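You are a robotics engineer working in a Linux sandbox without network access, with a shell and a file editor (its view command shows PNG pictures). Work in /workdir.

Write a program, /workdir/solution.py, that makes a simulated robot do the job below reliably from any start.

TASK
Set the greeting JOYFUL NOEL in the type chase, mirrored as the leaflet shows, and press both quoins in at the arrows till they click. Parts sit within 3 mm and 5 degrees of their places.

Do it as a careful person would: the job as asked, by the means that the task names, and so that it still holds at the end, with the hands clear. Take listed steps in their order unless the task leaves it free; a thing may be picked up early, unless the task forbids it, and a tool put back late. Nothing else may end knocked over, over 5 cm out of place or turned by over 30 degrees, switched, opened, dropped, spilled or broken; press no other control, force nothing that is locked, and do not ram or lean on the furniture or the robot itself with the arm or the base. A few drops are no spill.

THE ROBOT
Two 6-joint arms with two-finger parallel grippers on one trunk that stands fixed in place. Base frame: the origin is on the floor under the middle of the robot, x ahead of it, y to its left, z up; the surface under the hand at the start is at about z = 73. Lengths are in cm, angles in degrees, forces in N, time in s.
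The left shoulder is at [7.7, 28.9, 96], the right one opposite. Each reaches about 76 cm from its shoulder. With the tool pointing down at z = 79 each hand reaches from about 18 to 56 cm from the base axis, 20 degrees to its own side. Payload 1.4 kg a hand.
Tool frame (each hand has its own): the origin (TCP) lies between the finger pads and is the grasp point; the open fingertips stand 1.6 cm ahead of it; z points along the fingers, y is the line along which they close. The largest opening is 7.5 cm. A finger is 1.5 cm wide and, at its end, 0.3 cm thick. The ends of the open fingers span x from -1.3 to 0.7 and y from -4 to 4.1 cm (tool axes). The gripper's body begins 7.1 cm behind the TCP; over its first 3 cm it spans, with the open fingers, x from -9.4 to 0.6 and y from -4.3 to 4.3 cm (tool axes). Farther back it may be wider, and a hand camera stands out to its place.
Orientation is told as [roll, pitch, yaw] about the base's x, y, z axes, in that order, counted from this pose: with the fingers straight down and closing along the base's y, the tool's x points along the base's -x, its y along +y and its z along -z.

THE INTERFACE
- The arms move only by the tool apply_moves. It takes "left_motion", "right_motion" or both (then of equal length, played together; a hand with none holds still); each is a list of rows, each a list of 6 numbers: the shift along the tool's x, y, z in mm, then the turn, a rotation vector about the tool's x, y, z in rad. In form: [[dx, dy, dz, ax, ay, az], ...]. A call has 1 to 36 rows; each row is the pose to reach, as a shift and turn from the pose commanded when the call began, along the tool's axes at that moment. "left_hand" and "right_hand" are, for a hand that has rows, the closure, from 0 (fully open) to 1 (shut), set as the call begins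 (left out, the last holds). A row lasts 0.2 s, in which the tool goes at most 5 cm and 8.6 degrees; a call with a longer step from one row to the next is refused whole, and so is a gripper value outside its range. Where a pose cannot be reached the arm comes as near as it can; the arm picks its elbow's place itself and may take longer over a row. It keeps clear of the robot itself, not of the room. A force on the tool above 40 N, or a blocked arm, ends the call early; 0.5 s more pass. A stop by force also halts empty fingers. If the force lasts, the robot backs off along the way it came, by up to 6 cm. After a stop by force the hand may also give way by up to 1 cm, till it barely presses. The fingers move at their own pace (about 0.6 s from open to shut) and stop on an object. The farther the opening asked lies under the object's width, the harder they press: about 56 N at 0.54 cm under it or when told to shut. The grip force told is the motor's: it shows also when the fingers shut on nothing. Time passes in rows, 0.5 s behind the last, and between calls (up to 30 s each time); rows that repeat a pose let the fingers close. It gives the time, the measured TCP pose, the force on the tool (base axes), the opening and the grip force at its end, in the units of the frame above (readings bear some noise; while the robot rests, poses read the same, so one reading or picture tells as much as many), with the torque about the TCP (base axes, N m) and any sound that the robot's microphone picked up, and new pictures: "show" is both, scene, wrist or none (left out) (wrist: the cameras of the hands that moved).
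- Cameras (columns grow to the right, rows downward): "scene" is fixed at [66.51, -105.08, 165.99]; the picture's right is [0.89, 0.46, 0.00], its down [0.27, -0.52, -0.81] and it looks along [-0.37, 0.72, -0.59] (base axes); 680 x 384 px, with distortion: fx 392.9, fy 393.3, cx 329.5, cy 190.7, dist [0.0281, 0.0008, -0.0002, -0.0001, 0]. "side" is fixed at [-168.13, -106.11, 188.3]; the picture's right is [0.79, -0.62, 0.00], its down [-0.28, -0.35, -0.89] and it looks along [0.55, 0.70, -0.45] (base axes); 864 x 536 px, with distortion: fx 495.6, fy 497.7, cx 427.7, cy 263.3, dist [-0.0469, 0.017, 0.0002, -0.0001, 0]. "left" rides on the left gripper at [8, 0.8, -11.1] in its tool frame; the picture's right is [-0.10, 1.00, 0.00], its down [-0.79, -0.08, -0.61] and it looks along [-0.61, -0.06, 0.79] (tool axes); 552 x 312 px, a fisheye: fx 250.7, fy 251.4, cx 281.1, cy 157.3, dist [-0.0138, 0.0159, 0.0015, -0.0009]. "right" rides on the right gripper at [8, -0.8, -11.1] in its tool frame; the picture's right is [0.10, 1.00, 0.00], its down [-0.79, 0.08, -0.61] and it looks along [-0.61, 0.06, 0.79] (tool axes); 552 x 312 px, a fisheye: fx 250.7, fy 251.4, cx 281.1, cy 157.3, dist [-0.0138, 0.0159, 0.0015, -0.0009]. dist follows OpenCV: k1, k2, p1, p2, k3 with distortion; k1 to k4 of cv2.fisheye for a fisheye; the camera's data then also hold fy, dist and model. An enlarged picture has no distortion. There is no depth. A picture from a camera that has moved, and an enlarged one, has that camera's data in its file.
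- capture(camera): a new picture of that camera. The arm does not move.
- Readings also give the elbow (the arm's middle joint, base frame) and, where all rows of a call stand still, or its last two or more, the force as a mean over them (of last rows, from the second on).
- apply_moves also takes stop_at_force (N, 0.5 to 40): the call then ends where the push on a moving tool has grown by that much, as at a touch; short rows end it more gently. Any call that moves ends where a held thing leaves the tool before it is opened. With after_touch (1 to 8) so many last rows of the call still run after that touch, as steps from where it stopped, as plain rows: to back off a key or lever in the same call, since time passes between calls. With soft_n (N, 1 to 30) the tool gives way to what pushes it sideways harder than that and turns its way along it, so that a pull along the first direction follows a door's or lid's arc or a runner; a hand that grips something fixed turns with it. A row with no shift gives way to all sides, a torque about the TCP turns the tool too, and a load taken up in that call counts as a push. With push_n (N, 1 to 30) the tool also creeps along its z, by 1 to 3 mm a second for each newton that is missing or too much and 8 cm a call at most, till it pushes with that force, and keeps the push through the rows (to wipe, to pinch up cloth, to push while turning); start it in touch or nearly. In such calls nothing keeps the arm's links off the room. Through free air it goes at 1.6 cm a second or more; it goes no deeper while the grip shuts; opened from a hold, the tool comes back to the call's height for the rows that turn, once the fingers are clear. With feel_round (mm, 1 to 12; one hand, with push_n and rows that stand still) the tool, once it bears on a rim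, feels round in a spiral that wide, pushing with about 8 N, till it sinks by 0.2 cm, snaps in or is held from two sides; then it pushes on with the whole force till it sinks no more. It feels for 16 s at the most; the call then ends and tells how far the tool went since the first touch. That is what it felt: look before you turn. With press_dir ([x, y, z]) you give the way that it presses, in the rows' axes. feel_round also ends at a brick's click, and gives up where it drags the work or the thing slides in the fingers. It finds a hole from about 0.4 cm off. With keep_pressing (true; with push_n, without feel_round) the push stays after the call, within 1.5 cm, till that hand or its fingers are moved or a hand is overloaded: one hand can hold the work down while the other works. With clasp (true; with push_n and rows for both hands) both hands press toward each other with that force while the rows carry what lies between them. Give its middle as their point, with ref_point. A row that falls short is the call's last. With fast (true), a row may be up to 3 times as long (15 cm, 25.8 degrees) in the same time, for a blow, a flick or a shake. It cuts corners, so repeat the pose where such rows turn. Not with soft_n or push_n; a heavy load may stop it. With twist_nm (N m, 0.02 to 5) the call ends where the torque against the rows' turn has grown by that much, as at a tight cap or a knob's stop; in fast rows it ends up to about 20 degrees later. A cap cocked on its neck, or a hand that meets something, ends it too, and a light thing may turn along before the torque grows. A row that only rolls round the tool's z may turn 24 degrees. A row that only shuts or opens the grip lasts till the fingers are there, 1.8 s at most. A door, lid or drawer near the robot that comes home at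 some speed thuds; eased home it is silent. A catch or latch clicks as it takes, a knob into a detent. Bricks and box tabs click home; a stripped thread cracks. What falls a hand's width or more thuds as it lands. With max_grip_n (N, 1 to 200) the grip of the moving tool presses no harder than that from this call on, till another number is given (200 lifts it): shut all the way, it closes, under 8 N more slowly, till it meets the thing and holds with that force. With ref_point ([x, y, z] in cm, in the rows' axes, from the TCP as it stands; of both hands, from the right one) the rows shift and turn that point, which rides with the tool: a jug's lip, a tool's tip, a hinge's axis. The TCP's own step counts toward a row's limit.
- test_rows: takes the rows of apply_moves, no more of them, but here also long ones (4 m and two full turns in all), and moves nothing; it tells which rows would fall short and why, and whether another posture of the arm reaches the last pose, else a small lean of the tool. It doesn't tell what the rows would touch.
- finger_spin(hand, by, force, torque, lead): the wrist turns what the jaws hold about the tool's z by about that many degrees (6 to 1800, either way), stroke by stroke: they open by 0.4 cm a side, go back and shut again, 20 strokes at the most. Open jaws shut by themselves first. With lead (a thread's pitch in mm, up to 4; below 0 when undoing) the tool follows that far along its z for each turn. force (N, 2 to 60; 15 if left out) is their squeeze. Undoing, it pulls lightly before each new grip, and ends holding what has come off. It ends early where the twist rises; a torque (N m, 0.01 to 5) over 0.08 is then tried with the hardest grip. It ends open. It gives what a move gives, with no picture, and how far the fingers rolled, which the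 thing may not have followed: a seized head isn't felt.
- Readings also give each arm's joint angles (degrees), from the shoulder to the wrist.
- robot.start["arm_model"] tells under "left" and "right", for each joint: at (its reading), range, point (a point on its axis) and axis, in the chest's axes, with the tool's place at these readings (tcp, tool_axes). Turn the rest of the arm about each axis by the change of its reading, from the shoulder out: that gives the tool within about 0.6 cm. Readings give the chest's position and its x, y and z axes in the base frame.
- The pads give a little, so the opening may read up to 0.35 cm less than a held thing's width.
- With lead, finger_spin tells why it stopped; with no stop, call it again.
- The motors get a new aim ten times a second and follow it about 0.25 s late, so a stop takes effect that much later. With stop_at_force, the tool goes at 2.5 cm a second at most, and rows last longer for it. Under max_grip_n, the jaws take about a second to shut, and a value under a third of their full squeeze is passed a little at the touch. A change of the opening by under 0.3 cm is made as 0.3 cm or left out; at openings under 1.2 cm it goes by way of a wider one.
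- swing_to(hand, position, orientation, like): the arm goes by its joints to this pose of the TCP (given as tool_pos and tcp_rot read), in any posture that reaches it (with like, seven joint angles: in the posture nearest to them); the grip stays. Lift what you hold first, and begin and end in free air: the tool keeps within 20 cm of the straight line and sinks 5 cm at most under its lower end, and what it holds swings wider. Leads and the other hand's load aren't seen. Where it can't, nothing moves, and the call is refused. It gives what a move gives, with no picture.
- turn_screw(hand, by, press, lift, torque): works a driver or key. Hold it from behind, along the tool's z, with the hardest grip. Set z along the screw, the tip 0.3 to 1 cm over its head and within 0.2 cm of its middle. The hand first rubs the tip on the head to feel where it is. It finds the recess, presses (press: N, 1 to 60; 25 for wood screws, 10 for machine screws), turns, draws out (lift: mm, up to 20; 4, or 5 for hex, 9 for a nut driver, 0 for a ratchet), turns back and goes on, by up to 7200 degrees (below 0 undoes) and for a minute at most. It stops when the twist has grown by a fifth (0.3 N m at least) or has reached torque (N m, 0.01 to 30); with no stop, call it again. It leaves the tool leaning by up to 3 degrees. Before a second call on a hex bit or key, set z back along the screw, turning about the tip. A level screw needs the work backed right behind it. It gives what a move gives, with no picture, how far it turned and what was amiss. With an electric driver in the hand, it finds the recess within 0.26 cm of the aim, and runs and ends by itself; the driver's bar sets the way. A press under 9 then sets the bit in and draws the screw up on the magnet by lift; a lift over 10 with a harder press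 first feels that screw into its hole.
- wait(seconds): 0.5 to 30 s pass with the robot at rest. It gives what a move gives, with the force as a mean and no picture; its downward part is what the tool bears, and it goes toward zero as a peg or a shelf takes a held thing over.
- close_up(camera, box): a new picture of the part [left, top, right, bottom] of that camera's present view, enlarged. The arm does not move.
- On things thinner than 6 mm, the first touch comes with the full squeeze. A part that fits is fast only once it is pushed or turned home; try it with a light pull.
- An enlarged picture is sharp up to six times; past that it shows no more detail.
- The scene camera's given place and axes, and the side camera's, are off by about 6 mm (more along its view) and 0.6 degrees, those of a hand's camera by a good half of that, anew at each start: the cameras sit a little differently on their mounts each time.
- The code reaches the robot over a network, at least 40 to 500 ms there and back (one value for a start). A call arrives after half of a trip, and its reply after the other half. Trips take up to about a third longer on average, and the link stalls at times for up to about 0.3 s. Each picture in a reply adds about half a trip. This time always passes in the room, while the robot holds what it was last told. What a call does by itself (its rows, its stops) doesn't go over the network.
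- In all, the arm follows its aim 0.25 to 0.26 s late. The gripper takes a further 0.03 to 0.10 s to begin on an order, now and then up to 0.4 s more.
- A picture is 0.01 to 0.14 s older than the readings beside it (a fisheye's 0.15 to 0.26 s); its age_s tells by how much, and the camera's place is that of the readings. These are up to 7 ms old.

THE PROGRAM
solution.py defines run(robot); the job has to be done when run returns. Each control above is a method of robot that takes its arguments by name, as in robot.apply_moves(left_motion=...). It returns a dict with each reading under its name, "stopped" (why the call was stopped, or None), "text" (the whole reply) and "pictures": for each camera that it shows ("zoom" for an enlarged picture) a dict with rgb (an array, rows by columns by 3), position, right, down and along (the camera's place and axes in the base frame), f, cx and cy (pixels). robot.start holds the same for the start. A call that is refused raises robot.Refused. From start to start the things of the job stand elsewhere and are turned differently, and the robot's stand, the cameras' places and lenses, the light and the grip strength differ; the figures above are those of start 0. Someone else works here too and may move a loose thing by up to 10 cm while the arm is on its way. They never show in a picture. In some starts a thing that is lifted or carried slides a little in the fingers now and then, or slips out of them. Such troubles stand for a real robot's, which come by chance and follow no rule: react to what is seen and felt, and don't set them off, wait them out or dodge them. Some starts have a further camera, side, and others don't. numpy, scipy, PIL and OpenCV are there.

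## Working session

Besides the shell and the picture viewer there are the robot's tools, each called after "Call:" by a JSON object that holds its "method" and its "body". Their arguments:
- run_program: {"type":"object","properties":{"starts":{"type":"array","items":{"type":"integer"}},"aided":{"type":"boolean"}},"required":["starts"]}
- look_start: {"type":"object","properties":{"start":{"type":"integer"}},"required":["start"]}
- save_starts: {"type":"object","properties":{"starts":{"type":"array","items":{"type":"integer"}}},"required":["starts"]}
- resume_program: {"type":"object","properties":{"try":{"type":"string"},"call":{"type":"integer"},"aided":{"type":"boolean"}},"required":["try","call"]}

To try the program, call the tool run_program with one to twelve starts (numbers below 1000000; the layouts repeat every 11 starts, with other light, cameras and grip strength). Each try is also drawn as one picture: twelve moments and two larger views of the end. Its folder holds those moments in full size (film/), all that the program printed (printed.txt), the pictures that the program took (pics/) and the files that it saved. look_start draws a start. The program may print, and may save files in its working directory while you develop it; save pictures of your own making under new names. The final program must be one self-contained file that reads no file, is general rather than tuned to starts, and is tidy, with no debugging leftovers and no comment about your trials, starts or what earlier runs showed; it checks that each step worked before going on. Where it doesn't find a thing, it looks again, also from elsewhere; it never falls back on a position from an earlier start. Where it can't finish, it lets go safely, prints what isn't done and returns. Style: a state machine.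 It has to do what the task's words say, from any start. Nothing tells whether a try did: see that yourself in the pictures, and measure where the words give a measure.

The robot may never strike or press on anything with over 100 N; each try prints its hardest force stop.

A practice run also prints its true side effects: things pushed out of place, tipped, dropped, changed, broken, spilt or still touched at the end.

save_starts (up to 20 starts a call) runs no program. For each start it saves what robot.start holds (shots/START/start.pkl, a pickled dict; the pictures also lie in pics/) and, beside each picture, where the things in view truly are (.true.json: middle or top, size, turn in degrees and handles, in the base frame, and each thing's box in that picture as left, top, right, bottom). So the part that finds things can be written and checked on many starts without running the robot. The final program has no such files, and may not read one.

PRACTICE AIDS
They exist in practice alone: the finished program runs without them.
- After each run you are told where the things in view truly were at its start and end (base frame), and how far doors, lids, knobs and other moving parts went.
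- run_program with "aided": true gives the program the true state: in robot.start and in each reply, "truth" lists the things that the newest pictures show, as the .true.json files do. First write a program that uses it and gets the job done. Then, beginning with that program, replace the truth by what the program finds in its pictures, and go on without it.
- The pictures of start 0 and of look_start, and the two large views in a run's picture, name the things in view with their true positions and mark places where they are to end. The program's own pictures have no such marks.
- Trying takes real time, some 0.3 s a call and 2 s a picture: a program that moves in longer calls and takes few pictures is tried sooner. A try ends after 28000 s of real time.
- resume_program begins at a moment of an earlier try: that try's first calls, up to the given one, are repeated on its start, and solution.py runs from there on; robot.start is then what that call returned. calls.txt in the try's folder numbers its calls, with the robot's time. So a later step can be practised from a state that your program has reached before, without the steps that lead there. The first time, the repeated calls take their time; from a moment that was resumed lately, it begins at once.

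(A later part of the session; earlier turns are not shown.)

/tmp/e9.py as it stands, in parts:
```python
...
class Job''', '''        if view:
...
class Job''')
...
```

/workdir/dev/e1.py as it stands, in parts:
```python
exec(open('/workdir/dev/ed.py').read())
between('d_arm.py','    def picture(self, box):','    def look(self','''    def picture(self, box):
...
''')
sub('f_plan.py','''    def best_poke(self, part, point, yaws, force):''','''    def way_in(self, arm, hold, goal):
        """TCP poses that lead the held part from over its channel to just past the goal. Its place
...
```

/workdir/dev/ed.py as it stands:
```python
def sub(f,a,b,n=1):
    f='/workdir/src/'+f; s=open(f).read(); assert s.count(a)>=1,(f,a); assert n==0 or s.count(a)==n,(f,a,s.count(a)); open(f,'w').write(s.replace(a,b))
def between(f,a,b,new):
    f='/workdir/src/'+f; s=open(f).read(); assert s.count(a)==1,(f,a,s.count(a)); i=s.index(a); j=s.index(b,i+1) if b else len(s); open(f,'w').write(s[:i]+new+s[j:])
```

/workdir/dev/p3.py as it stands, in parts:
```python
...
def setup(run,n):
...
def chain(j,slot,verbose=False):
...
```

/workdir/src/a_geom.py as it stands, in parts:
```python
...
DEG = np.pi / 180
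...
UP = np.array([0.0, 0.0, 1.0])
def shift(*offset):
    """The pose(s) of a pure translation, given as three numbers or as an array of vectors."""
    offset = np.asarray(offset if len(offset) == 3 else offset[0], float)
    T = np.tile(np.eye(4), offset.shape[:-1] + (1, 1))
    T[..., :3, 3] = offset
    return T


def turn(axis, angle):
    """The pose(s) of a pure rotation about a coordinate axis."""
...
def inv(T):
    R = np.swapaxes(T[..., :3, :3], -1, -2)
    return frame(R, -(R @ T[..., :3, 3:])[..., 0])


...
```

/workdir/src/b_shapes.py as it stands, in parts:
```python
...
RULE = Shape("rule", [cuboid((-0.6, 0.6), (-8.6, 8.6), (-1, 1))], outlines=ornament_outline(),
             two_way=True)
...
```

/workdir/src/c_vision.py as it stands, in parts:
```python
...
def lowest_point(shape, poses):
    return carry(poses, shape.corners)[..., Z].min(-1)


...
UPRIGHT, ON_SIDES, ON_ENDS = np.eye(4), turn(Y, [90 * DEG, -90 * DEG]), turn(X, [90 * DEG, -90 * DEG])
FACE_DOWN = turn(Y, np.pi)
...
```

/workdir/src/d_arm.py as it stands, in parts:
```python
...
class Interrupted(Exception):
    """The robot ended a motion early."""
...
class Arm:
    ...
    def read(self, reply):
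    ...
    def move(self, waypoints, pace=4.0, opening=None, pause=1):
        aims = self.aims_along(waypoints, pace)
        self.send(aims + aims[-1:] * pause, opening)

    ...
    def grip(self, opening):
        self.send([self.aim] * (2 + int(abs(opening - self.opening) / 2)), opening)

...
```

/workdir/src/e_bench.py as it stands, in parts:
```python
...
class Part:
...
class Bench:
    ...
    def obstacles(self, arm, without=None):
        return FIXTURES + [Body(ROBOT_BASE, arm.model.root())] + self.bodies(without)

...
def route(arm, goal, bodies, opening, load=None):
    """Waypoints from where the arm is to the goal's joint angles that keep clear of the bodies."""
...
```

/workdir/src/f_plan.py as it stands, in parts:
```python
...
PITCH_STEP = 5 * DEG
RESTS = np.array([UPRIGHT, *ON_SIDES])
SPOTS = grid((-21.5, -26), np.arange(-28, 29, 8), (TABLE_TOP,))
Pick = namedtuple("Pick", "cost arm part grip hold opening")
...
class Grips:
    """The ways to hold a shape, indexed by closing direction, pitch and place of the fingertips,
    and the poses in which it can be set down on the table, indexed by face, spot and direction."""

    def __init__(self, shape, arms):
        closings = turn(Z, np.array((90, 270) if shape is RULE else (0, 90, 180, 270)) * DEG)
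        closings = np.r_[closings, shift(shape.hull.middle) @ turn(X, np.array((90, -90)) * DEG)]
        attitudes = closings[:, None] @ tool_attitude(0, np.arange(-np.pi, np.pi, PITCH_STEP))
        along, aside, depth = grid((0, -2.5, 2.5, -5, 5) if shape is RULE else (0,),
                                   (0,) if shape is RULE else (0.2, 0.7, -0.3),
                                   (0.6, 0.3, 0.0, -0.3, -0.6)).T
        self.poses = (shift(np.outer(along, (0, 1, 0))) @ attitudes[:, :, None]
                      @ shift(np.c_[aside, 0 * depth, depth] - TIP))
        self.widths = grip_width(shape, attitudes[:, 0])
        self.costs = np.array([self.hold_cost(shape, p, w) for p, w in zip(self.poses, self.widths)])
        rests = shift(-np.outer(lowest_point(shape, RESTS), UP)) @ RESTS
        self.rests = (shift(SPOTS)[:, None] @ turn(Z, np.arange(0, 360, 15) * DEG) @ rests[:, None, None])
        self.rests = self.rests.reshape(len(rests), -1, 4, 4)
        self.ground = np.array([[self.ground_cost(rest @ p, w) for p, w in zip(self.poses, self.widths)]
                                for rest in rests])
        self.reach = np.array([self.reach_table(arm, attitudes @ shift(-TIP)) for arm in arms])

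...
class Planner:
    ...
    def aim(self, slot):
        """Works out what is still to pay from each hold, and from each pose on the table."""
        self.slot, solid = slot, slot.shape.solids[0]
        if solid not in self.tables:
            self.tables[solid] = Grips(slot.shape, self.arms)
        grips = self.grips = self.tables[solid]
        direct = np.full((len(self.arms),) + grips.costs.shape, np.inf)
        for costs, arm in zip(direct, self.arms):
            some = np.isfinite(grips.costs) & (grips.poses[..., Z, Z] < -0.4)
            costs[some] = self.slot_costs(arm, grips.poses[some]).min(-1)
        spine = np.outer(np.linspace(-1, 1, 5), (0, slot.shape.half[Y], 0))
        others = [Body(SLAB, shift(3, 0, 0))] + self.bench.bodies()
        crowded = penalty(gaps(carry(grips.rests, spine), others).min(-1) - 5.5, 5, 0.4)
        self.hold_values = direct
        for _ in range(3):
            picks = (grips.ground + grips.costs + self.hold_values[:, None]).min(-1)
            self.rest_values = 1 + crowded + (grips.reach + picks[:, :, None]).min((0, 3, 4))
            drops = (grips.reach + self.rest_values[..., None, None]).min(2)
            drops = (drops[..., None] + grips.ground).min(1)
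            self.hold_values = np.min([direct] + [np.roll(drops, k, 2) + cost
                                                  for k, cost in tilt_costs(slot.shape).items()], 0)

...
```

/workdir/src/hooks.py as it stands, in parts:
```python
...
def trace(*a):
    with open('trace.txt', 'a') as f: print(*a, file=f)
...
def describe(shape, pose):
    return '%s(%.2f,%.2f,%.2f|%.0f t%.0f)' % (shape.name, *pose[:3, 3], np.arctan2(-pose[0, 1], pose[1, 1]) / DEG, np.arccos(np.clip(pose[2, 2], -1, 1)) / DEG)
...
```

```bash
cd /workdir; for f in dev/inject.py dev/inject2.py dev/inject3.py src/build.py; do echo "== $f"; cat $f; done
```

```text
== dev/inject.py

# ---- development: let go of parts to practise the recovery
_travel0, CARRIES = Job.travel, [0]
def _travel(job, arm, goal, opening=None, load=None):
    if load is not None:
        CARRIES[0] += 1
        share = DROPS.get(CARRIES[0])
        if share is not None:
            _travel0(job, arm, goal if share == 1 else raised(arm.q + share * (goal - arm.q), 1), opening, load)
            trace('   *** let go', describe(job.part.shape, arm.tcp @ inv(job.hold)))
            arm.grip(min(arm.opening + 1.2, 7.5)); arm.grip(0)
            raise Interrupted('test')
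    _travel0(job, arm, goal, opening, load)
Job.travel = _travel
== dev/inject2.py

# ---- development: turn blocks on their face and forget them, to practise the search
STAGE = {}
_aim0, _drop0, _put0 = Planner.aim, Planner.best_drop, Job.put_down
def staged(pl): return pl.slot.shape.name in FLIP and STAGE.get(pl.slot.shape.name, 0) < 9
def _aim(pl, slot):
    _aim0(pl, slot)
    if staged(pl):
        part = JOB.bench.loose(slot.shape)[0]; zz = pl.grips.poses[..., Z, Z]
        want = -0.7 if part.pose[Z, Z] > 0.5 else 0.7
        pl.hold_values = np.array([np.where(np.abs(pl.grips.poses[..., Z, Y]) < .1, 10 * np.abs(zz - want), np.inf)] * 2)
def _drop(pl, arm, hold, into_slot=True):
    if not staged(pl): return _drop0(pl, arm, hold, into_slot)
    attitudes = tool_attitude(*grid(np.arange(0, 360, 30), np.arange(-45, 56, 5)).T * DEG) @ inv(hold)
    poses = shift(SPOTS)[:, None] @ frame(attitudes[:, :3, :3])
    return pl.table_drop(arm, hold, poses, 5 * lean_of(poses) + 6 * poses[..., Z, Z], 1.5)
def put_down(job):
    was = staged(job.planner); r = _put0(job)
    if was and job.part.pose[Z, Z] < -0.7:
        STAGE[job.part.shape.name] = 9; trace('   *** face down'); job.part.pose = shift(1.5, -2, 3) @ job.part.pose
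        return job.lost
    return r
Planner.aim, Planner.best_drop, Job.put_down = _aim, _drop, put_down
== dev/inject3.py

# ---- development: press off centre to see how much error the press bears
_poke0 = Planner.best_poke
def _poke(pl, part, point, force, *a):
    if force[2] and JOB.presses == 1: point = point + (0, OFF, 0)
    return _poke0(pl, part, point, force, *a)
Planner.best_poke = _poke
== src/build.py
import glob,sys
files=sorted(glob.glob('/workdir/src/[a-z]_*.py'))+(['/workdir/src/hooks.py'] if 'dev' in sys.argv else [])+[a for a in sys.argv[1:] if a.endswith('.py')]
src=''.join(open(f).read() for f in files); compile(src,'solution.py','exec'); open('/workdir/solution.py','w').write(src); print(len(src.splitlines()),'lines')
```

```bash
cd /workdir; cat > dev/inject4.py <<'E'

# ---- development: let go of parts at random places on the way, to practise the recovery
_travel0, RNG, LAST = Job.travel, [], [None]
def _travel(job, arm, goal, opening=None, load=None):
    if not RNG: RNG.append(np.random.default_rng(int(abs(sum(job.arms[0].lens['position'])) * 1000)))
    if load is not None and LAST[0] != (id(job.slot), job.picks):
        LAST[0] = (id(job.slot), job.picks)
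        if RNG[0].random() < (0.3 if job.picks < 5 else 0.1):
            way = [arm.q] + route(arm, goal, job.bench.obstacles(arm), arm.opening, load)
            qs = np.concatenate([np.linspace(a, b, 2 + int(np.abs(b - a).max() / (4 * DEG)))[1:] for a, b in zip(way, way[1:])])
            k = max(1, int(len(qs) * RNG[0].random() ** 0.7))
            arm.move(list(qs[:k]), pause=0)
            trace('   *** let go', describe(job.part.shape, arm.tcp @ inv(job.hold)))
            arm.move(list(qs[k - 1:k + 2]), opening=min(arm.opening + 1.0, 7.5), pause=2); arm.grip(0)
            raise Interrupted('test')
    _travel0(job, arm, goal, opening, load)
Job.travel = _travel
E
python src/build.py dev dev/inject4.py; python -c "print([s%11 for s in (242009,253009,264003,275007,286000,297005)])"
```

```text
2153 lines
[9, 9, 3, 7, 0, 5]
```

Call:
{"method": "run_program", "body": {"starts": [242009,253009,264003,275007,286000,297005], "aided": true}}

```text
start 242009: the program ran to its end; ended at 1129 s after 525 calls; force stops 0; side effects: none; picture: runs/038_start242009/film.png
truly, at the start (base frame, cm): letter j type block middle [45.1, 20.0, 75.1], turned 8.0 degrees; letter o type block middle [68.1, -28.0, 75.1], turned 15.0 degrees; letter y type block middle [55.4, 26.5, 75.1], turned -164.0 degrees; letter f type block middle [54.3, -26.5, 75.1], turned 151.0 degrees; letter u type block middle [66.3, 2.5, 75.1], turned -115.0 degrees; letter l type block middle [40.4, 29.4, 75.1], turned 10.0 degrees; star type block middle [42.6, -36.9, 74.3], turned -151.0 degrees; letter n type block middle [53.6, 15.4, 75.1], turned 30.0 degrees; letter o type block middle [39.0, -25.4, 74.9], turned -71.0 degrees; letter e type block middle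 [40.3, 7.5, 75.1], turned -166.0 degrees; letter l type block middle [44.0, 1.6, 75.1], turned 67.0 degrees; star type block middle [39.1, 20.5, 74.9], turned -149.0 degrees; ornament rule middle [62.4, 18.2, 75.1], turned 68.0 degrees; brass quoin middle [65.1, -11.2, 74.7], turned -25.0 degrees; brass quoin middle [67.8, -19.0, 74.7], turned 176.0 degrees; type chase middle [54.7, -2.0, 74.7], turned -90.0 degrees
truly, at the end (base frame, cm): letter j type block middle [58.4, -7.5, 75.6], turned -90.0 degrees; letter o type block middle [68.1, -28.0, 75.1], turned 15.0 degrees; letter y type block middle [58.4, -2.4, 75.6], turned -90.0 degrees; letter f type block middle [58.4, 0.2, 75.6], turned -90.0 degrees; letter u type block middle [58.3, 2.8, 75.6], turned -90.0 degrees; letter l type block middle [58.4, 5.4, 75.6], turned -90.0 degrees; star type block middle [42.6, -36.9, 74.3], turned -151.0 degrees; letter n type block middle [53.7, 15.6, 75.1], turned 33.0 degrees; letter o type block middle [58.3, -5.0, 75.6], turned -90.0 degrees; letter e type block middle [40.3, 7.5, 75.1], turned -166.0 degrees; letter l type block middle [44.0, 1.6, 75.1], turned 67.0 degrees; star type block middle [39.0, 20.5, 74.9], turned -150.0 degrees; ornament rule middle [59.2, 10.3, 74.5], turned -13.0 degrees; brass quoin middle [58.4, -9.8, 75.7], turned 90.0 degrees; brass quoin middle [67.8, -19.0, 74.7], turned 176.0 degrees
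Not done: rule (middle row), star (near row), L (near row), E (near row), O (near row), N (near row), star (near row), quoin (near row)

start 253009: the program ran to its end; ended at 1758 s after 826 calls; force stops 0; side effects: none; picture: runs/038_start253009/film.png
truly, at the start (base frame, cm): letter j type block middle [45.1, 20.0, 75.1], turned 8.0 degrees; letter o type block middle [68.1, -28.0, 75.1], turned 15.0 degrees; letter y type block middle [55.4, 26.5, 75.1], turned -164.0 degrees; letter f type block middle [54.3, -26.5, 75.1], turned 151.0 degrees; letter u type block middle [66.3, 2.5, 75.1], turned -115.0 degrees; letter l type block middle [40.4, 29.4, 75.1], turned 10.0 degrees; star type block middle [42.6, -36.9, 74.3], turned -151.0 degrees; letter n type block middle [53.6, 15.4, 75.1], turned 30.0 degrees; letter o type block middle [39.0, -25.4, 74.9], turned -71.0 degrees; letter e type block middle [40.3, 7.5, 75.1], turned -166.0 degrees; letter l type block middle [44.0, 1.6, 75.1], turned 67.0 degrees; star type block middle [39.1, 20.5, 74.9], turned -149.0 degrees; ornament rule middle [62.4, 18.2, 75.1], turned 68.0 degrees; brass quoin middle [65.1, -11.2, 74.7], turned -25.0 degrees; brass quoin middle [67.8, -19.0, 74.7], turned 176.0 degrees; type chase middle [54.7, -2.0, 74.7], turned -90.0 degrees
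truly, at the end (base frame, cm): letter j type block middle [58.4, -7.5, 75.6], turned -90.0 degrees; letter o type block middle [58.4, -5.0, 75.6], turned -90.0 degrees; letter y type block middle [58.4, -2.4, 75.6], turned -90.0 degrees; letter f type block middle [58.4, 0.2, 75.6], turned -90.0 degrees; letter u type block middle [58.4, 2.8, 75.6], turned -90.0 degrees; letter l type block middle [58.4, 5.4, 75.6], turned -90.0 degrees; star type block middle [51.1, 5.4, 75.6], turned -90.0 degrees; letter n type block middle [51.1, -5.0, 75.6], turned -90.0 degrees; letter o type block middle [51.1, -2.4, 75.6], turned -90.0 degrees; letter e type block middle [51.1, 0.2, 75.6], turned -90.0 degrees; letter l type block middle [51.1, 2.8, 75.6], turned -90.0 degrees; star type block middle [51.1, -7.5, 75.6], turned -90.0 degrees; ornament rule middle [54.7, -2.0, 75.6], turned -90.0 degrees; brass quoin middle [58.4, -9.8, 75.7], turned 91.0 degrees; brass quoin middle [51.1, -9.8, 75.7], turned -90.0 degrees
The forme is set and locked.

start 264003: the program ran to its end; ended at 1589 s after 750 calls; force stops 0; side effects: none; picture: runs/038_start264003/film.png
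truly, at the start (base frame, cm): letter j type block middle [47.1, 23.8, 75.1], turned -82.0 degrees; letter o type block middle [49.0, -18.9, 75.1], turned 30.0 degrees; letter y type block middle [43.0, 11.4, 75.1], turned -9.0 degrees; letter f type block middle [48.6, -25.1, 75.1], turned -71.0 degrees; letter u type block middle [66.2, -2.9, 75.1], turned 36.0 degrees; letter l type block middle [65.1, 26.8, 75.1], turned -176.0 degrees; star type block middle [43.3, -8.2, 75.1], turned -43.0 degrees; letter n type block middle [40.0, 30.4, 75.1], turned 111.0 degrees; letter o type block middle [41.9, -25.1, 75.1], turned 48.0 degrees; letter e type block middle [43.0, 3.2, 75.1], turned -31.0 degrees; letter l type block middle [58.5, -27.8, 75.1], turned 104.0 degrees; star type block middle [47.6, 35.7, 74.9], turned 168.0 degrees; ornament rule middle [60.7, 25.5, 75.1], turned -90.0 degrees; brass quoin middle [66.0, -13.7, 74.7], turned 58.0 degrees; brass quoin middle [64.0, -27.5, 74.7], turned 170.0 degrees
truly, at the end (base frame, cm): letter j type block middle [58.3, -2.5, 75.6], turned -90.0 degrees; letter o type block middle [58.3, 0.0, 75.6], turned 90.0 degrees; letter y type block middle [58.4, 2.6, 75.6], turned -90.0 degrees; letter f type block middle [58.4, 5.2, 75.6], turned -90.0 degrees; letter u type block middle [58.4, 7.8, 75.6], turned -90.0 degrees; letter l type block middle [51.0, 7.8, 75.6], turned -90.0 degrees; star type block middle [51.1, 10.4, 75.6], turned -90.0 degrees; letter n type block middle [51.1, 0.1, 75.6], turned 90.0 degrees; letter o type block middle [51.0, 2.7, 75.6], turned 90.0 degrees; letter e type block middle [51.1, 5.3, 75.6], turned -90.0 degrees; letter l type block middle [58.4, 10.4, 75.6],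 turned -90.0 degrees; star type block middle [51.1, -2.5, 75.6], turned -90.0 degrees; ornament rule middle [54.7, 3.0, 75.6], turned -90.0 degrees; brass quoin middle [58.3, -4.8, 75.7], turned 90.0 degrees; brass quoin middle [51.0, -4.8, 75.7], turned 91.0 degrees
The forme is set and locked.

start 275007: the program ran to its end; ended at 2760 s after 1163 calls; force stops 0; side effects: none; picture: runs/038_start275007/film.png
truly, at the start (base frame, cm): letter j type block middle [44.9, 41.6, 74.7], turned 38.0 degrees; letter o type block middle [41.5, -25.2, 74.7], turned -130.0 degrees; letter y type block middle [36.8, 20.3, 74.3], turned 153.0 degrees; letter f type block middle [39.8, 6.2, 75.1], turned 71.0 degrees; letter u type block middle [58.3, -25.9, 74.5], turned 75.0 degrees; letter l type block middle [56.2, 27.2, 75.1], turned -35.0 degrees; star type block middle [65.4, -25.1, 74.8], turned -30.0 degrees; letter n type block middle [54.0, 21.4, 75.1], turned 104.0 degrees; letter o type block middle [65.6, 4.7, 75.1], turned 61.0 degrees; letter e type block middle [46.2, 28.4, 75.1], turned 154.0 degrees; letter l type block middle [42.9, -17.0, 75.1], turned -162.0 degrees; star type block middle [53.3, 39.0, 75.1], turned 83.0 degrees; ornament rule middle [65.0, 38.1, 75.1], turned 125.0 degrees; brass quoin middle [61.8, -8.6, 74.7], turned 125.0 degrees; brass quoin middle [68.6, -19.0, 74.7], turned -17.0 degrees; type chase middle [54.7, 8.0, 74.7], turned -90.0 degrees
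truly, at the end (base frame, cm): letter j type block middle [58.4, 2.5, 75.6], turned -90.0 degrees; letter o type block middle [51.1, 7.7, 75.6], turned -90.0 degrees; letter y type block middle [58.4, 7.7, 75.6], turned -90.0 degrees; letter f type block middle [58.4, 10.3, 75.6], turned -90.0 degrees; letter u type block middle [58.5, 12.8, 75.6], turned -90.0 degrees; letter l type block middle [51.1, 12.8, 75.6], turned -90.0 degrees; star type block middle [51.2, 2.5, 75.6], turned -90.0 degrees; letter n type block middle [51.1, 5.1, 75.6], turned 90.0 degrees; letter o type block middle [58.4, 5.1, 75.6], turned 90.0 degrees; letter e type block middle [51.2, 10.3, 75.6], turned -90.0 degrees; letter l type block middle [58.4, 15.4, 75.6], turned -90.0 degrees; star type block middle [51.1, 15.4, 75.6], turned -90.0 degrees; ornament rule middle [54.7, 8.0, 75.6], turned 90.0 degrees; brass quoin middle [51.1, 0.2, 75.7], turned -91.0 degrees; brass quoin middle [58.4, 0.2, 75.7], turned -90.0 degrees
The forme is set and locked.

start 286000: the program ran to its end; ended at 2157 s after 837 calls; force stops 0; side effects: none; picture: runs/038_start286000/film.png
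truly, at the start (base frame, cm): letter j type block middle [55.9, 11.5, 75.1], turned 15.0 degrees; letter o type block middle [66.3, -7.5, 75.1], turned -19.0 degrees; letter y type block middle [44.9, 13.9, 75.1], turned -12.0 degrees; letter f type block middle [39.0, -23.2, 74.9], turned -116.0 degrees; letter u type block middle [52.2, -22.5, 75.1], turned -54.0 degrees; letter l type block middle [65.5, 16.6, 75.1], turned 4.0 degrees; star type block middle [64.1, -22.3, 75.1], turned -122.0 degrees; letter n type block middle [38.8, 8.2, 74.8], turned 98.0 degrees; letter o type block middle [65.5, 1.5, 75.1], turned 7.0 degrees; letter e type block middle [43.9, 0.2, 75.1], turned 120.0 degrees; letter l type block middle [44.6, -30.1, 75.1], turned 0.0 degrees; star type block middle [42.3, -5.4, 75.1], turned -138.0 degrees; ornament rule middle [56.7, 24.5, 75.1], turned -22.0 degrees; brass quoin middle [58.1, -27.9, 74.7], turned 53.0 degrees; brass quoin middle [65.3, -34.1, 74.7], turned -22.0 degrees; type chase middle [54.7, -7.0, 74.7], turned -90.0 degrees
truly, at the end (base frame, cm): letter j type block middle [58.4, -12.6, 75.6], turned -90.0 degrees; letter o type block middle [58.4, -10.0, 75.6], turned -90.0 degrees; letter y type block middle [58.4, -7.4, 75.6], turned -90.0 degrees; letter f type block middle [58.4, -4.8, 75.6], turned -90.0 degrees; letter u type block middle [58.4, -2.2, 75.6], turned -90.0 degrees; letter l type block middle [65.5, 16.6, 75.1], turned 4.0 degrees; star type block middle [64.1, -22.3, 75.1], turned -122.0 degrees; letter n type block middle [38.8, 8.2, 74.8], turned 97.0 degrees; letter o type block middle [65.5, 1.5, 75.1], turned 7.0 degrees; letter e type block middle [43.9, 0.2, 75.1], turned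 120.0 degrees; letter l type block middle [58.5, 0.4, 75.6], turned -90.0 degrees; star type block middle [42.3, -5.4, 75.1], turned -138.0 degrees; ornament rule middle [62.0, 5.4, 75.8], turned -70.0 degrees; brass quoin middle [58.3, -14.9, 75.7], turned -91.0 degrees; brass quoin middle [65.3, -34.1, 74.7], turned -22.0 degrees
Not done: rule (middle row), star (near row), L (near row), E (near row), O (near row), N (near row), star (near row), quoin (near row)

start 297005: the program ran to its end; ended at 1557 s after 705 calls; force stops 0; side effects: none; picture: runs/038_start297005/film.png
truly, at the start (base frame, cm): letter j type block middle [40.6, 14.1, 75.1], turned -154.0 degrees; letter o type block middle [40.8, -29.2, 75.1], turned -5.0 degrees; letter y type block middle [41.9, -1.0, 75.1], turned -34.0 degrees; letter f type block middle [39.9, -13.0, 75.1], turned 58.0 degrees; letter u type block middle [67.2, -29.4, 75.1], turned -4.0 degrees; letter l type block middle [41.6, -21.5, 75.1], turned 82.0 degrees; star type block middle [55.6, -36.2, 75.1], turned -77.0 degrees; letter n type block middle [40.4, 22.1, 75.1], turned -177.0 degrees; letter o type block middle [40.2, -36.7, 75.1], turned -96.0 degrees; letter e type block middle [42.8, 5.8, 75.1], turned 13.0 degrees; letter l type block middle [67.5, -36.5, 75.1], turned 148.0 degrees; star type block middle [52.2, 23.1, 75.1], turned -86.0 degrees; ornament rule middle [62.6, 13.5, 75.1], turned 62.0 degrees; brass quoin middle [65.0, -21.7, 74.7], turned 165.0 degrees; brass quoin middle [60.6, -39.8, 74.4], turned -90.0 degrees; type chase middle [54.7, -7.0, 74.7], turned -90.0 degrees
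truly, at the end (base frame, cm): letter j type block middle [58.4, -12.5, 75.6], turned -90.0 degrees; letter o type block middle [51.1, -7.4, 75.6], turned -90.0 degrees; letter y type block middle [58.4, -7.4, 75.6], turned -90.0 degrees; letter f type block middle [58.4, -4.8, 75.6], turned -90.0 degrees; letter u type block middle [58.4, -2.2, 75.6], turned -90.0 degrees; letter l type block middle [58.4, 0.4, 75.6], turned -90.0 degrees; star type block middle [51.1, -12.5, 75.6], turned -90.0 degrees; letter n type block middle [51.1, -9.9, 75.6], turned -90.0 degrees; letter o type block middle [58.4, -9.9, 75.6], turned -90.0 degrees; letter e type block middle [51.1, -4.8, 75.6], turned -90.0 degrees; letter l type block middle [51.1, -2.2, 75.6], turned -90.0 degrees; star type block middle [51.1, 0.4, 75.6], turned -90.0 degrees; ornament rule middle [54.8, -6.9, 75.6], turned 90.0 degrees; brass quoin middle [58.4, -14.8, 75.7], turned -89.0 degrees; brass quoin middle [51.1, -14.8, 75.7], turned -89.0 degrees
The forme is set and locked.
```

```bash
cd /workdir; python dev/sum.py 038 | sed 's/interrupted: test //g' | cut -c1-900; for s in 242009 286000; do echo == $s; grep -n "let go rule" runs/038_start$s/trace.txt; awk '/let go rule/{f=1} f' runs/038_start$s/trace.txt | grep -v "^   \(grip\|settle\|learn\)" | cut -c1-170 | head -50; done
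```

```text
038_start242009 13 picks; real 1031 s, 116 pictures, | chk |y|0.6 z-0.3..0.4 lean0.8 | RECOVER#42:Y LOST#42:Y SEARCH#42['Y'] RECOVER#54:J LOST#54:J SEARCH#54['J'] q(0,0) RECOVER#67:rule LOST#67:rule SEARCH#67['rule'] LOST#74:rule SEARCH#74['rule'] LOST#80:rule SEARCH#80['rule'] LOST#86:rule SEARCH#86['rule'] LOST#92:rule SEARCH#92['rule'] LOST#98:rule SEARCH#98['rule'] LOST#104:rule SEARCH#104['rule'] LOST#110:rule SEARCH#110['rule'] FINISH#116:rule
038_start253009 31 picks; real 1618 s, 156 pictures, | chk |y|0.9 z-0.5..1.3 lean2.5 | SEARCH#27['star'] F:2hops#54 RECOVER#60:O LOST#60:O SEARCH#60['O'] RECOVER#83:quoin LOST#83:quoin SEARCH#83['quoin'] LOST#85:quoin q(1,1) RECOVER#95:star LOST#95:star SEARCH#95['star'] RECOVER#102:star LOST#102:star SEARCH#102['star'] held#124:O s4(-1,-1,-10) held#126:O s2(0,0,-0) held#127:O s2(-2,1,2) RECOVER#129:O LOST#129:O SEARCH#129['O'] RECOVER#148:quoin LOST#148:quoin SEARCH#148['quoin'] q(1,1) FINISH#156:quoin
038_start264003 29 picks; real 1493 s, 129 pictures, | chk |y|20.1 z-0.7..2.0 lean2.0 | LOST#38:U Y:6hops#51 RECOVER#62:quoin LOST#62:quoin SEARCH#62['quoin'] RECOVER#65:quoin LOST#65:quoin SEARCH#65['quoin'] q(1,1) RECOVER#77:star REJECT#80:star LOST#81:star RECOVER#82:star L:7hops#89 RECOVER#95:O LOST#95:O SEARCH#95['O'] RECOVER#106:N LOST#106:N SEARCH#106['N'] RECOVER#123:quoin LOST#123:quoin SEARCH#123['quoin'] q(1,0) FINISH#129:quoin
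038_start275007 45 picks; real 2332 s, 232 pictures, | chk |y|11.2 z-0.1..2.6 lean2.5 | RECOVER#28:L REJECT#31:L LOST#32:L SEARCH#32['L'] held#38:L s6(-2,6,-1) RECOVER#46:U LOST#46:U SEARCH#46['U'] RECOVER#52:F REJECT#55:F LOST#56:F SEARCH#56['F'] RECOVER#70:O LOST#70:O SEARCH#70['O'] RECOVER#77:O LOST#77:O SEARCH#77['O'] PRESS#100:O RECOVER#103:J REJECT#106:J LOST#107:J SEARCH#107['J'] LOST#119:J SEARCH#119['J'] LOST#127:J SEARCH#127['J'] RECOVER#135:J LOST#135:J SEARCH#135['J'] RECOVER#153:J LOST#153:J SEARCH#153['J'] held#161:J s14(2,-4,2) RECOVER#170:quoin LOST#170:quoin SEARCH#170['quoin'] q(1,5) LOST#180:quoin RECOVER#191:L RECOVER#198:O LOST#198:O SEARCH#198['O'] O:2hops#203 INTERRUPTED stopped in row 6 (right interrupted: stopped in row 6 (right RECOVER#216:quoin LOST#216:quoin SEARCH#216['quoin'] RECOVER#219:quoin REJECT#222:quoin LOST#223:quoin SEARCH#223['quoin'] LOST#225:quoi
038_start286000 18 picks; real 2024 s, 209 pictures, | chk |y|0.6 z-0.1..0.7 lean1.8 | held#36:F s6(2,-2,4) RECOVER#39:Y LOST#39:Y SEARCH#39['Y'] LOST#41:Y RECOVER#42:Y REJECT#45:Y LOST#46:Y SEARCH#46['Y'] INTERRUPTED stopped in row 6 (right interrupted: stopped in row 6 (right RECOVER#59:Y LOST#59:Y SEARCH#59['Y'] held#68:Y s8(1,0,6) LOST#70:Y RECOVER#81:J LOST#81:J SEARCH#81['J'] q(1,1) RECOVER#92:rule LOST#92:rule SEARCH#92['rule'] INTERRUPTED True open 7.47 (-34.3,-25.5,14.1 y4 interrupted: True RECOVER#189:rule SEARCH#189['rule'] INTERRUPTED True open 7.46 (-34.6,39.6,11.4 y-6 interrupted: True RECOVER#192:rule SEARCH#192['rule'] FINISH#209:rule
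038_start297005 28 picks; real 1529 s, 129 pictures, | chk |y|0.8 z0.3..1.4 lean1.1 | RECOVER#29:L LOST#29:L SEARCH#29['L'] RECOVER#42:F REJECT#45:F LOST#46:F RECOVER#66:quoin LOST#66:quoin SEARCH#66['quoin'] RECOVER#69:quoin LOST#69:quoin SEARCH#69['quoin'] RECOVER#72:quoin LOST#72:quoin SEARCH#72['quoin'] q(1,0) LOST#86:star RECOVER#87:star LOST#87:star SEARCH#87['star'] RECOVER#105:N LOST#105:N SEARCH#105['N'] q(1,0) FINISH#129:quoin
== 242009
180:   *** let go rule(2.02,7.66,7.60|-135 t18)
   *** let go rule(2.02,7.66,7.60|-135 t18)
   interrupted: test
RECOVER t673 #67 
DROPPED t674 #67 
LOST t674 #67 rule(1.78,6.28,10.54|-145 t15) 0.72
SEARCH t674 #67 ['rule']
INSPECT t730 #73 rule(4.56,12.54,0.29|75 t89) 0.30
LOST t739 #74 rule(4.56,12.54,0.29|75 t89) 0.04
SEARCH t739 #74 ['rule']
INSPECT t782 #79 rule(4.14,12.59,1.31|77 t98) 0.30
LOST t794 #80 rule(4.14,12.59,1.31|77 t98) 0.04
SEARCH t794 #80 ['rule']
INSPECT t837 #85 rule(4.15,12.60,1.31|77 t98) 0.30
LOST t848 #86 rule(4.15,12.60,1.31|77 t98) 0.04
SEARCH t848 #86 ['rule']
INSPECT t891 #91 rule(4.16,12.59,1.30|77 t98) 0.30
LOST t903 #92 rule(4.16,12.59,1.30|77 t98) 0.04
SEARCH t903 #92 ['rule']
INSPECT t946 #97 rule(4.11,12.57,1.28|77 t98) 0.30
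LOST t957 #98 rule(4.11,12.57,1.28|77 t98) 0.04
SEARCH t957 #98 ['rule']
INSPECT t1001 #103 rule(4.12,12.57,1.29|77 t98) 0.30
LOST t1012 #104 rule(4.12,12.57,1.29|77 t98) 0.04
SEARCH t1012 #104 ['rule']
INSPECT t1055 #109 rule(4.06,12.54,1.31|77 t98) 0.30
LOST t1067 #110 rule(4.06,12.54,1.31|77 t98) 0.04
SEARCH t1067 #110 ['rule']
INSPECT t1110 #115 rule(4.08,12.53,1.31|77 t98) 0.30
FINISH t1121 #116 
END real 1031 s, 116 pictures, 290 moves
== 286000
236:   *** let go rule(4.03,10.18,5.71|22 t4)
   *** let go rule(4.03,10.18,5.71|22 t4)
   interrupted: test
RECOVER t900 #92 
DROPPED t902 #92 
LOST t902 #92 rule(3.00,6.49,9.16|14 t3) 0.66
SEARCH t902 #92 ['rule']
   INTERRUPTED True open 7.47 (-34.3,-25.5,14.1 y4 p-6 r-7) [  1. -11. 136.  60.   8.  -5.] right hand out of reach, approached as far as the arm can: row 12 (row 12: the
   interrupted: True
RECOVER t1969 #189 
GET_READY t1971 #189 
SURVEY t1971 #189 
SEARCH t1971 #189 ['rule']
   INTERRUPTED True open 7.46 (-34.6,39.6,11.4 y-6 p-6 r1) [  5.  -5. 137.  55.  -3.   8.] left hand out of reach, approached as far as the arm can: row 12 (row 12: the a
   interrupted: True
RECOVER t1991 #192 
GET_READY t1992 #192 
SURVEY t1992 #192 
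SEARCH t1992 #192 ['rule']
FINISH t2148 #209 
END real 2024 s, 209 pictures, 414 moves
```

```bash
cd /workdir; cat dev/v2.py; python dev/v2.py 038_start242009:68,69,73,74 038_start286000:93,94,95,96
```

```text
exec(open('/workdir/dev/lib.py').read())
ims=[]
for a in sys.argv[1:]:
    r,ns=a.split(':'); P=pics(logof(r))
    for n in ns.split(','):
        im=cv2.imdecode(P[int(n)]['png'],1); im=cv2.resize(np.clip(im*(110/im.mean()),0,255).astype(np.uint8),(340,int(340*im.shape[0]/im.shape[1])),interpolation=cv2.INTER_AREA); cv2.putText(im,r[9:]+' #'+n,(3,14),0,.5,(0,255,255),1); ims.append(im)
save(ims,4)
```

View /workdir/dev/m.png

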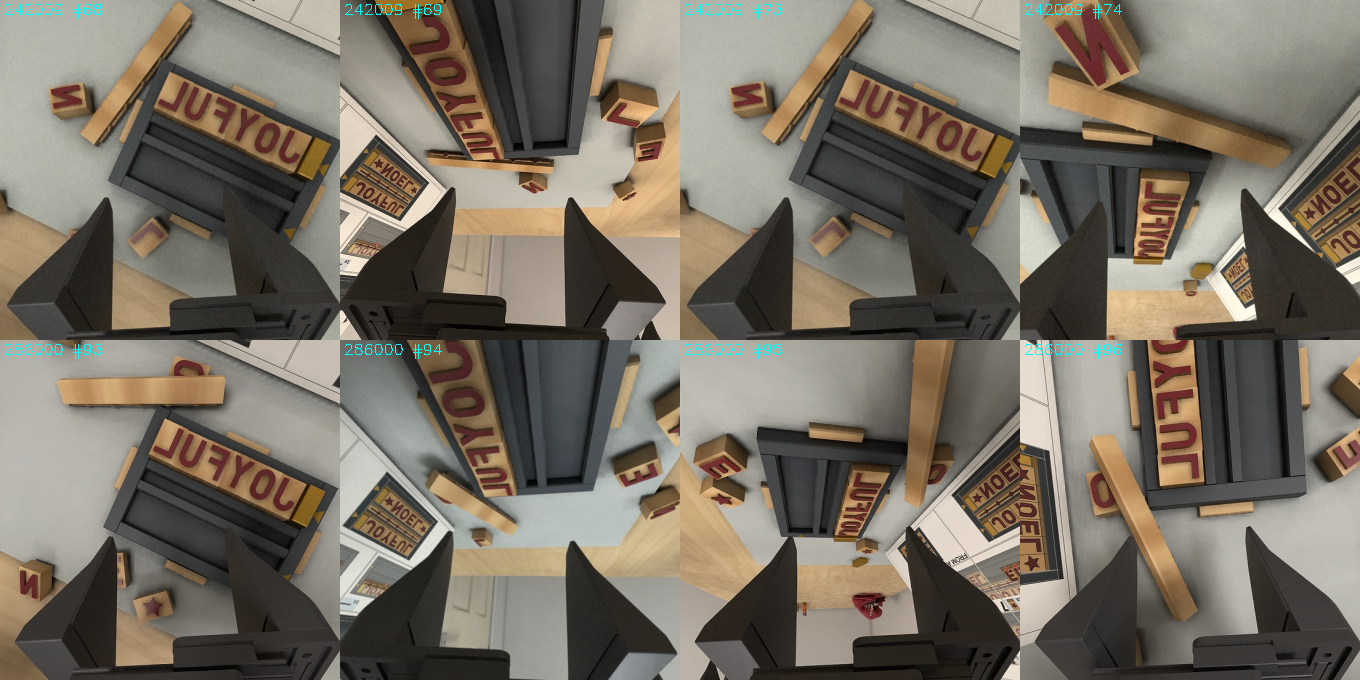

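```bash
cd /workdir; sed -n 1,200p src/c_vision.py
```

```text
# -------------------------------------------------------------------------------------- vision

INK_LEVEL, BRASS_LEVEL, GOOD_FIT = 0.17, 0.42, 0.45
LEVEL_DOUBT, LOOSE_DOUBT = (2, 2, 0.1, 0.01, 0.01, 0.3), (2, 2, 0.3, 0.2, 0.2, 0.3)
HELD_DOUBT = (0.1, 0.02, 0.1, 0.005, 0.05, 0.005)
Body = namedtuple("Body", "solid pose")
Marks = namedtuple("Marks", "points pixels normals inked outline in_view")
Fit = namedtuple("Fit", "shape pose score information in_view")
Patch = namedtuple("Patch", "point pixels area whole")


def hand_bodies(opening):
    """The gripper's solids in the TCP's frame."""
    return [Body(PALM, np.eye(4))] + [Body(solid, shift(0, side * opening / 2, 0))
                                      for side in (1, -1) for solid in FINGER_SOLIDS[side]]


def moved(T, bodies):
    return [Body(body.solid, T @ body.pose) for body in bodies]


class View:
    """An enlarged picture of a hand camera, with the camera's pose and the hand in its frame."""

    def __init__(self, picture, eye, hand):
        self.eye, self.hand = eye, hand
        self.focal, self.centre = picture["f"], np.array([picture["cx"], picture["cy"]])
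        self.colour = cv2.GaussianBlur(picture["rgb"].astype(np.float32), (0, 0), 1.0)
        self.size = np.array(self.colour.shape[1::-1])
        red, green, blue = cv2.split(self.colour)
        self.grey = (red + green + blue) / 3
        self.ink = (red - 2 * green + blue) / (self.grey + 10)
        self.brass = np.log((green + 4) ** 2 / ((blue + 4) * (red + 4)))

    def pixels(self, points):
        seen = (points - self.eye[:3, 3]) @ self.eye[:3, :3]
        return seen[..., :2] / np.maximum(seen[..., 2:], 1e-3) * self.focal + self.centre

    def point_at(self, pixels, height):
        """Where the rays through the pixels come down to that height."""
        flat = (np.asarray(pixels, float) - self.centre) / self.focal
        ray = flat @ self.eye[:3, :2].T + self.eye[:3, 2]
        reach = (height - self.eye[Z, 3]) / np.minimum(ray[..., Z], -0.05)
        return self.eye[:3, 3] + ray * np.expand_dims(reach, -1)

    def inside(self, pixels, border=4):
        return ((pixels > border) & (pixels < self.size - 1 - border)).all(-1)

    def shows(self, points, bodies=()):
        """Which of the points are in the picture and behind neither the hand nor these bodies."""
        shown = self.inside(self.pixels(points))
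        for grow, group in ((0.15, moved(self.eye, self.hand)), (-0.02, bodies)):
            for solid, pose in group:
                local = inv(pose)
                shown[shown] = ~solid.hides(carry(local, self.eye[:3, 3]),
                                            carry(local, points[shown]), grow)
        return shown


def sample(channel, pixels):
    where = np.asarray(pixels, np.float32)
    values = cv2.remap(channel, where.reshape(-1, where.shape[-2], 2), None, cv2.INTER_LINEAR,
                       borderMode=cv2.BORDER_REPLICATE)
    return values.reshape(where.shape[:-1] + channel.shape[2:])


def edge_marks(view, shape, pose, bodies, spacing=5):
    """Evenly spaced points on the shape's edges that should show, with their outward normals."""
    a, b, face, other_face = np.moveaxis(shape.edges, 1, 0)
    to_eye = carry(inv(pose), view.eye[:3, 3]) - (a + b) / 2
    front, other_front = (to_eye * face).sum(1) > 0, (to_eye * other_face).sum(1) > 0
    length = np.linalg.norm(np.cross(b - a, to_eye), axis=1) / (to_eye ** 2).sum(1) * view.focal
    count = np.where(np.where(shape.inked, front, front | other_front),
                     np.minimum(length / spacing + 0.6, 200), 0).astype(int)
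    edge = np.repeat(np.arange(len(count)), count)
    along = (np.arange(len(edge)) - np.repeat(np.cumsum(count) - count, count) + 0.5) / count[edge]
    points = a[edge] + (b - a)[edge] * along[:, None]
    own = [Body(solid, pose) for solid in shape.solids] if len(shape.solids) > 1 else []
    shown = view.shows(carry(pose, points), own + list(bodies))
    edge, points = edge[shown], points[shown]
    pixels = view.pixels(carry(pose, points))
    tangent = unit(view.pixels(carry(pose, points + 0.01 * unit(b - a)[edge])) - pixels)
    normals = tangent[:, ::-1] * (-1, 1)
    outward = view.pixels(carry(pose, points + 0.01 * unit(face + other_face)[edge])) - pixels
    normals *= np.where((normals * outward).sum(1) < 0, -1, 1)[:, None]
    return Marks(points, pixels, normals, shape.inked[edge], (front != other_front)[edge],
                 shown.sum() / max(len(shown), 1))


def find_edges(view, marks, radius, dark):
    """The offsets and contrasts of the three clearest edges across each mark."""
    steps = np.arange(-radius - 1, radius + 2.0)
    across = marks.pixels[:, None] + marks.normals[:, None] * steps[:, None]
    tangent = (marks.normals[:, ::-1] * (1, -1))[:, None]
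    profile = sum(sample(view.colour, across + k * tangent) for k in (-1.5, 0, 1.5)) / 3
    change = (profile[:, 2:] - profile[:, :-2]) / 2
    slope = np.linalg.norm(change, axis=2)
    slope[marks.inked] = np.maximum(change[marks.inked] @ (-1, 2, -1), 0)
    if dark:
        slope[change.sum(2) < 0] = 0
    peaks = np.zeros_like(slope)
    middle = slope[:, 1:-1]
    peaks[:, 1:-1] = middle * ((middle >= slope[:, :-2]) & (middle > slope[:, 2:]))
    best = np.clip(np.argsort(-peaks, axis=1)[:, :3], 1, slope.shape[1] - 2)
    before, peak, after = (np.take_along_axis(slope, best + k, 1) for k in (-1, 0, 1))
    fraction = np.clip((before - after) / (2 * (before - 2 * peak + after) - 1e-9), -0.5, 0.5)
    contrast = np.take_along_axis(peaks / (profile[:, 1:-1].mean(2) + 20), best, 1)
    return steps[1:-1][best] + fraction, contrast


def edge_jacobian(view, pose, marks):
    """How far each mark moves along its normal for a step of the shape in its own frame."""
    T = inv(view.eye) @ pose
    seen = carry(T, marks.points)
    depth = seen[:, 2:]
    inward = -(marks.normals * seen[:, :2] / depth).sum(1)
    gradient = (np.c_[marks.normals, inward] * view.focal / depth) @ T[:3, :3]
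    return np.c_[gradient, np.cross(marks.points, gradient)]


def fit_pose(view, shape, guess, radii, bodies=(), doubt=(2, 2, 2, 0.4, 0.4, 0.4), dark=False):
    """Draws a shape onto the picture's edges, looking less far from it at each pass. The doubt
    is how far the guess may be off, along and about the work frame's axes."""
    axes = adjoint(frame(guess[:3, :3]))
    prior, pose = axes.T @ stiffness_of(doubt) @ axes, guess
    for radius in radii:
        marks = edge_marks(view, shape, pose, bodies)
        if len(marks.points) < 12:
            return Fit(shape, pose, 0.0, np.zeros((6, 6)), 0.0)
        offsets, contrast = find_edges(view, marks, radius, dark)
        clear = np.minimum(contrast, 0.3 if dark else 0.06) * (contrast > 0.01)
        for k in range(4):
            gone = ((view.pixels(carry(pose, marks.points)) - marks.pixels) * marks.normals).sum(1)
            misses = offsets - gone[:, None]
            nearness = 1 / (1 + (misses / max(radius / 1.5 / (1 + k), 0.8)) ** 2)
            pick = (np.arange(len(misses)), (clear * nearness ** (0.25 if dark else 1)).argmax(1))
            weight = np.minimum(clear[pick] / 0.04, 1) * nearness[pick] ** 2
            weight *= np.where(marks.outline, 1, 0.5)
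            J = edge_jacobian(view, pose, marks)
            information = J.T @ (J * weight[:, None])
            pull = J.T @ (weight * misses[pick]) - prior @ to_step(inv(guess) @ pose)
            pose = pose @ from_step(np.linalg.solve(information + prior, pull))
    matched = (np.abs(misses[pick]) < 1) & (clear[pick] > 0)
    score = np.prod([matched[kind].mean() for kind in (marks.inked, ~marks.inked) if kind.any()])
    return Fit(shape, pose, score, information, marks.in_view)


def faces(view, pose):
    """Whether a part's printing face is turned to the camera."""
    return (unit(view.eye[:3, 3] - pose[..., :3, 3]) * pose[..., :3, Z]).sum(-1) > 0.27


def exposure(view, shape, pose, bodies):
    """The share of a part's ink, or of its brass, that should show."""
    if shape.printed and not faces(view, pose):
        return 0.0
    return view.shows(carry(pose, shape.ink_spots if shape.printed else shape.corners), bodies).mean()


def colour_match(view, shape, pose, bodies):
    """How well ink or brass lies where the shape has it and only there, from 0 to 1. Of a block
    that is seen from behind, it is how well its outline parts two colours."""
    if shape.printed and not faces(view, pose):
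        marks = edge_marks(view, shape, pose, bodies)
        if marks.outline.sum() < 8:
            return 0.0
        within, without = [sample(view.colour, (marks.pixels + k * marks.normals)[marks.outline]) + 10
                           for k in (-3, 3)]
        return (np.linalg.norm(np.log(within / without), axis=1) > 0.12).mean()
    if shape.printed:
        channel, level = view.ink, INK_LEVEL
        spots = [carry(pose, s) for s in (shape.ink_spots, shape.bare_spots)]
        within, without = [view.pixels(s[view.shows(s, bodies)]) for s in spots]
    else:
        channel, level = view.brass, BRASS_LEVEL
        marks = edge_marks(view, shape, pose, bodies)
        within, without = [(marks.pixels + k * marks.normals)[marks.outline] for k in (-3, 3)]
    if min(len(within), len(without)) < 8:
        return 0.0
    within, without = sample(channel, within), sample(channel, without)
    level = np.clip((np.median(within) + np.median(without)) / 2, 0.3 * level, level)
    return max((within > level).mean() - (without > level).mean(), 0)


def scale_at(view, pose):
    """Pixels to the centimetre."""
    return view.focal / np.linalg.norm(pose[:3, 3] - view.eye[:3, 3])


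def search_radii(view, pose, reach):
    radius = reach * scale_at(view, pose)
    return np.geomspace(max(radius, 4), 3, 3 if radius < 8 else 5).round().astype(int)


def fit_part(view, shape, guess, bodies=(), reach=0.4, doubt=LOOSE_DOUBT):
    """Fits a part that is within about that reach of the guess, and scores edges and colour."""
    fit = fit_pose(view, shape, guess, search_radii(view, guess, reach), bodies, doubt)
    return fit._replace(score=fit.score * colour_match(view, shape, fit.pose, bodies))
```

```bash
cd /workdir; cp -r src src_bak9; cat > /tmp/e.py <<'E'
exec(open('/workdir/dev/ed.py').read())
sub('f_plan.py','''RESTS = np.array([UPRIGHT, *ON_SIDES])
''','')
sub('f_plan.py','''    and the poses in which it can be set down on the table, indexed by face, spot and direction."""
''','''    and the poses in which it can be set down on the table, indexed by face, spot and direction.
    A rule that has fallen on its side can be righted only by standing it on its end."""
''')
sub('f_plan.py','''        rests = shift(-np.outer(lowest_point(shape, RESTS), UP)) @ RESTS
''','''        rests = np.array([UPRIGHT, *(ON_ENDS if shape is RULE else ON_SIDES)])
        rests = shift(-np.outer(lowest_point(shape, rests), UP)) @ rests
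''')
sub('f_plan.py','''        self.hold_values = direct
''','''        shaky = 3 * (grips.rests[..., Z, 3] > 5)
        self.hold_values = direct
''')
sub('f_plan.py','self.rest_values = 1 + crowded + (','self.rest_values = 1 + crowded + shaky + (')
E
python /tmp/e.py; cat > /tmp/t.py <<'E'
import sys; sys.argv=['x']
__name__='lib'
exec(open('/workdir/dev/p3.py').read())
for run,n,poses in (('038_start242009',68,[shift(4.5,12.3,.6)@turn(Z,77*DEG)@turn(Y,s*90*DEG) for s in (1,-1)]+[shift(0,22,1.3)@turn(Z,40*DEG)@FACE_DOWN, shift(0,0,2.2)@turn(Z,10*DEG)@ON_SIDES[0],shift(-5,15,.6)@turn(Z,110*DEG)@ON_SIDES[0]]),
      ('038_start286000',93,[shift(7.3,12.4,1.9)@turn(Z,20*DEG)@turn(X,-9*DEG)@turn(Y,s*90*DEG) for s in (1,-1)])):
  for pose in poses:
    j,slot=setup(run,n); j.bench.parts.append(Part(RULE,pose,1)); t=time.time(); print(*chain(j,slot),'%.0f s'%(time.time()-t),sep='\n   ')
E
python /tmp/t.py
```

```text
rule(4.5,12.3|77 t90) l 8.5 w2.3 (4.5,12.4,0.6 y-13 p45 r0) -> (-21.6,-3.9,7.7 y60 p-45 r0) z7.70
   rule(-21.5,-4.0|-120 t90) r 2.1 w1.2 (-21.7,-3.9,7.9 y150 p-45 r-0) -> (-0.0,-0.2,2.3 y90 p45 r0) z2.05
   17 s
rule(4.5,12.3|77 t90) l 8.7 w2.3 (9.3,11.0,0.6 y-13 p40 r-0) -> (-25.9,-12.1,2.7 y45 p-50 r0) z7.70
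   rule(-26.0,-12.0|45 t90) r 2.3 w1.2 (-25.9,-12.1,5.4 y-45 p-35 r-0) -> (0.0,2.3,2.2 y90 p55 r0) z2.05
   15 s
rule(0.0,22.0|40 t180) l 6.4 w1.2 (0.0,22.0,1.3 y-50 p50 r0) -> (-26.0,12.0,7.7 y75 p-40 r0) z7.70
   rule(-26.0,12.0|-15 t90) r 2.1 w1.2 (-26.1,11.7,12.8 y75 p60 r0) -> (-0.0,-5.2,2.1 y-90 p-30 r0) z1.80
   10 s
rule(0.0,0.0|10 t90) l 8.9 w2.3 (-0.7,5.0,2.2 y-80 p35 r0) -> (-21.5,-4.1,12.7 y-165 p-55 r0) z7.70
   rule(-21.5,-4.0|15 t90) r 2.1 w1.2 (-21.4,-4.2,7.9 y-75 p-45 r-0) -> (-0.0,-0.2,2.3 y90 p45 r0) z2.05
   18 s
rule(-5.0,15.0|110 t90) l 8.1 w2.3 (-5.0,15.2,0.3 y20 p20 r0) -> (-26.1,19.7,7.6 y90 p-70 r0) z7.70
   rule(-26.0,20.0|-90 t90) r 2.7 w1.2 (-26.2,20.0,10.4 y180 p-35 r-0) -> (-0.0,-2.7,2.2 y90 p55 r0) z2.05
   12 s
rule(7.3,12.4|20 t90) l 7.1 w2.3 (7.6,12.0,1.5 y-70 p54 r0) -> (-21.1,28.1,7.3 y-150 p-45 r0) z7.70
   rule(-21.5,28.0|30 t90) r 1.6 w1.2 (-21.5,28.0,7.7 y120 p65 r0) -> (0.0,0.0,2.0 y-90 p-25 r0) z2.05
   21 s
rule(7.3,12.4|20 t90) l 7.2 w2.3 (7.3,11.9,1.5 y-70 p54 r-0) -> (-26.2,19.6,7.3 y45 p-45 r0) z7.70
   rule(-26.0,20.0|45 t90) r 1.6 w1.2 (-26.0,20.0,7.7 y135 p65 r0) -> (0.0,0.0,2.0 y-90 p-25 r0) z2.05
   21 s
```

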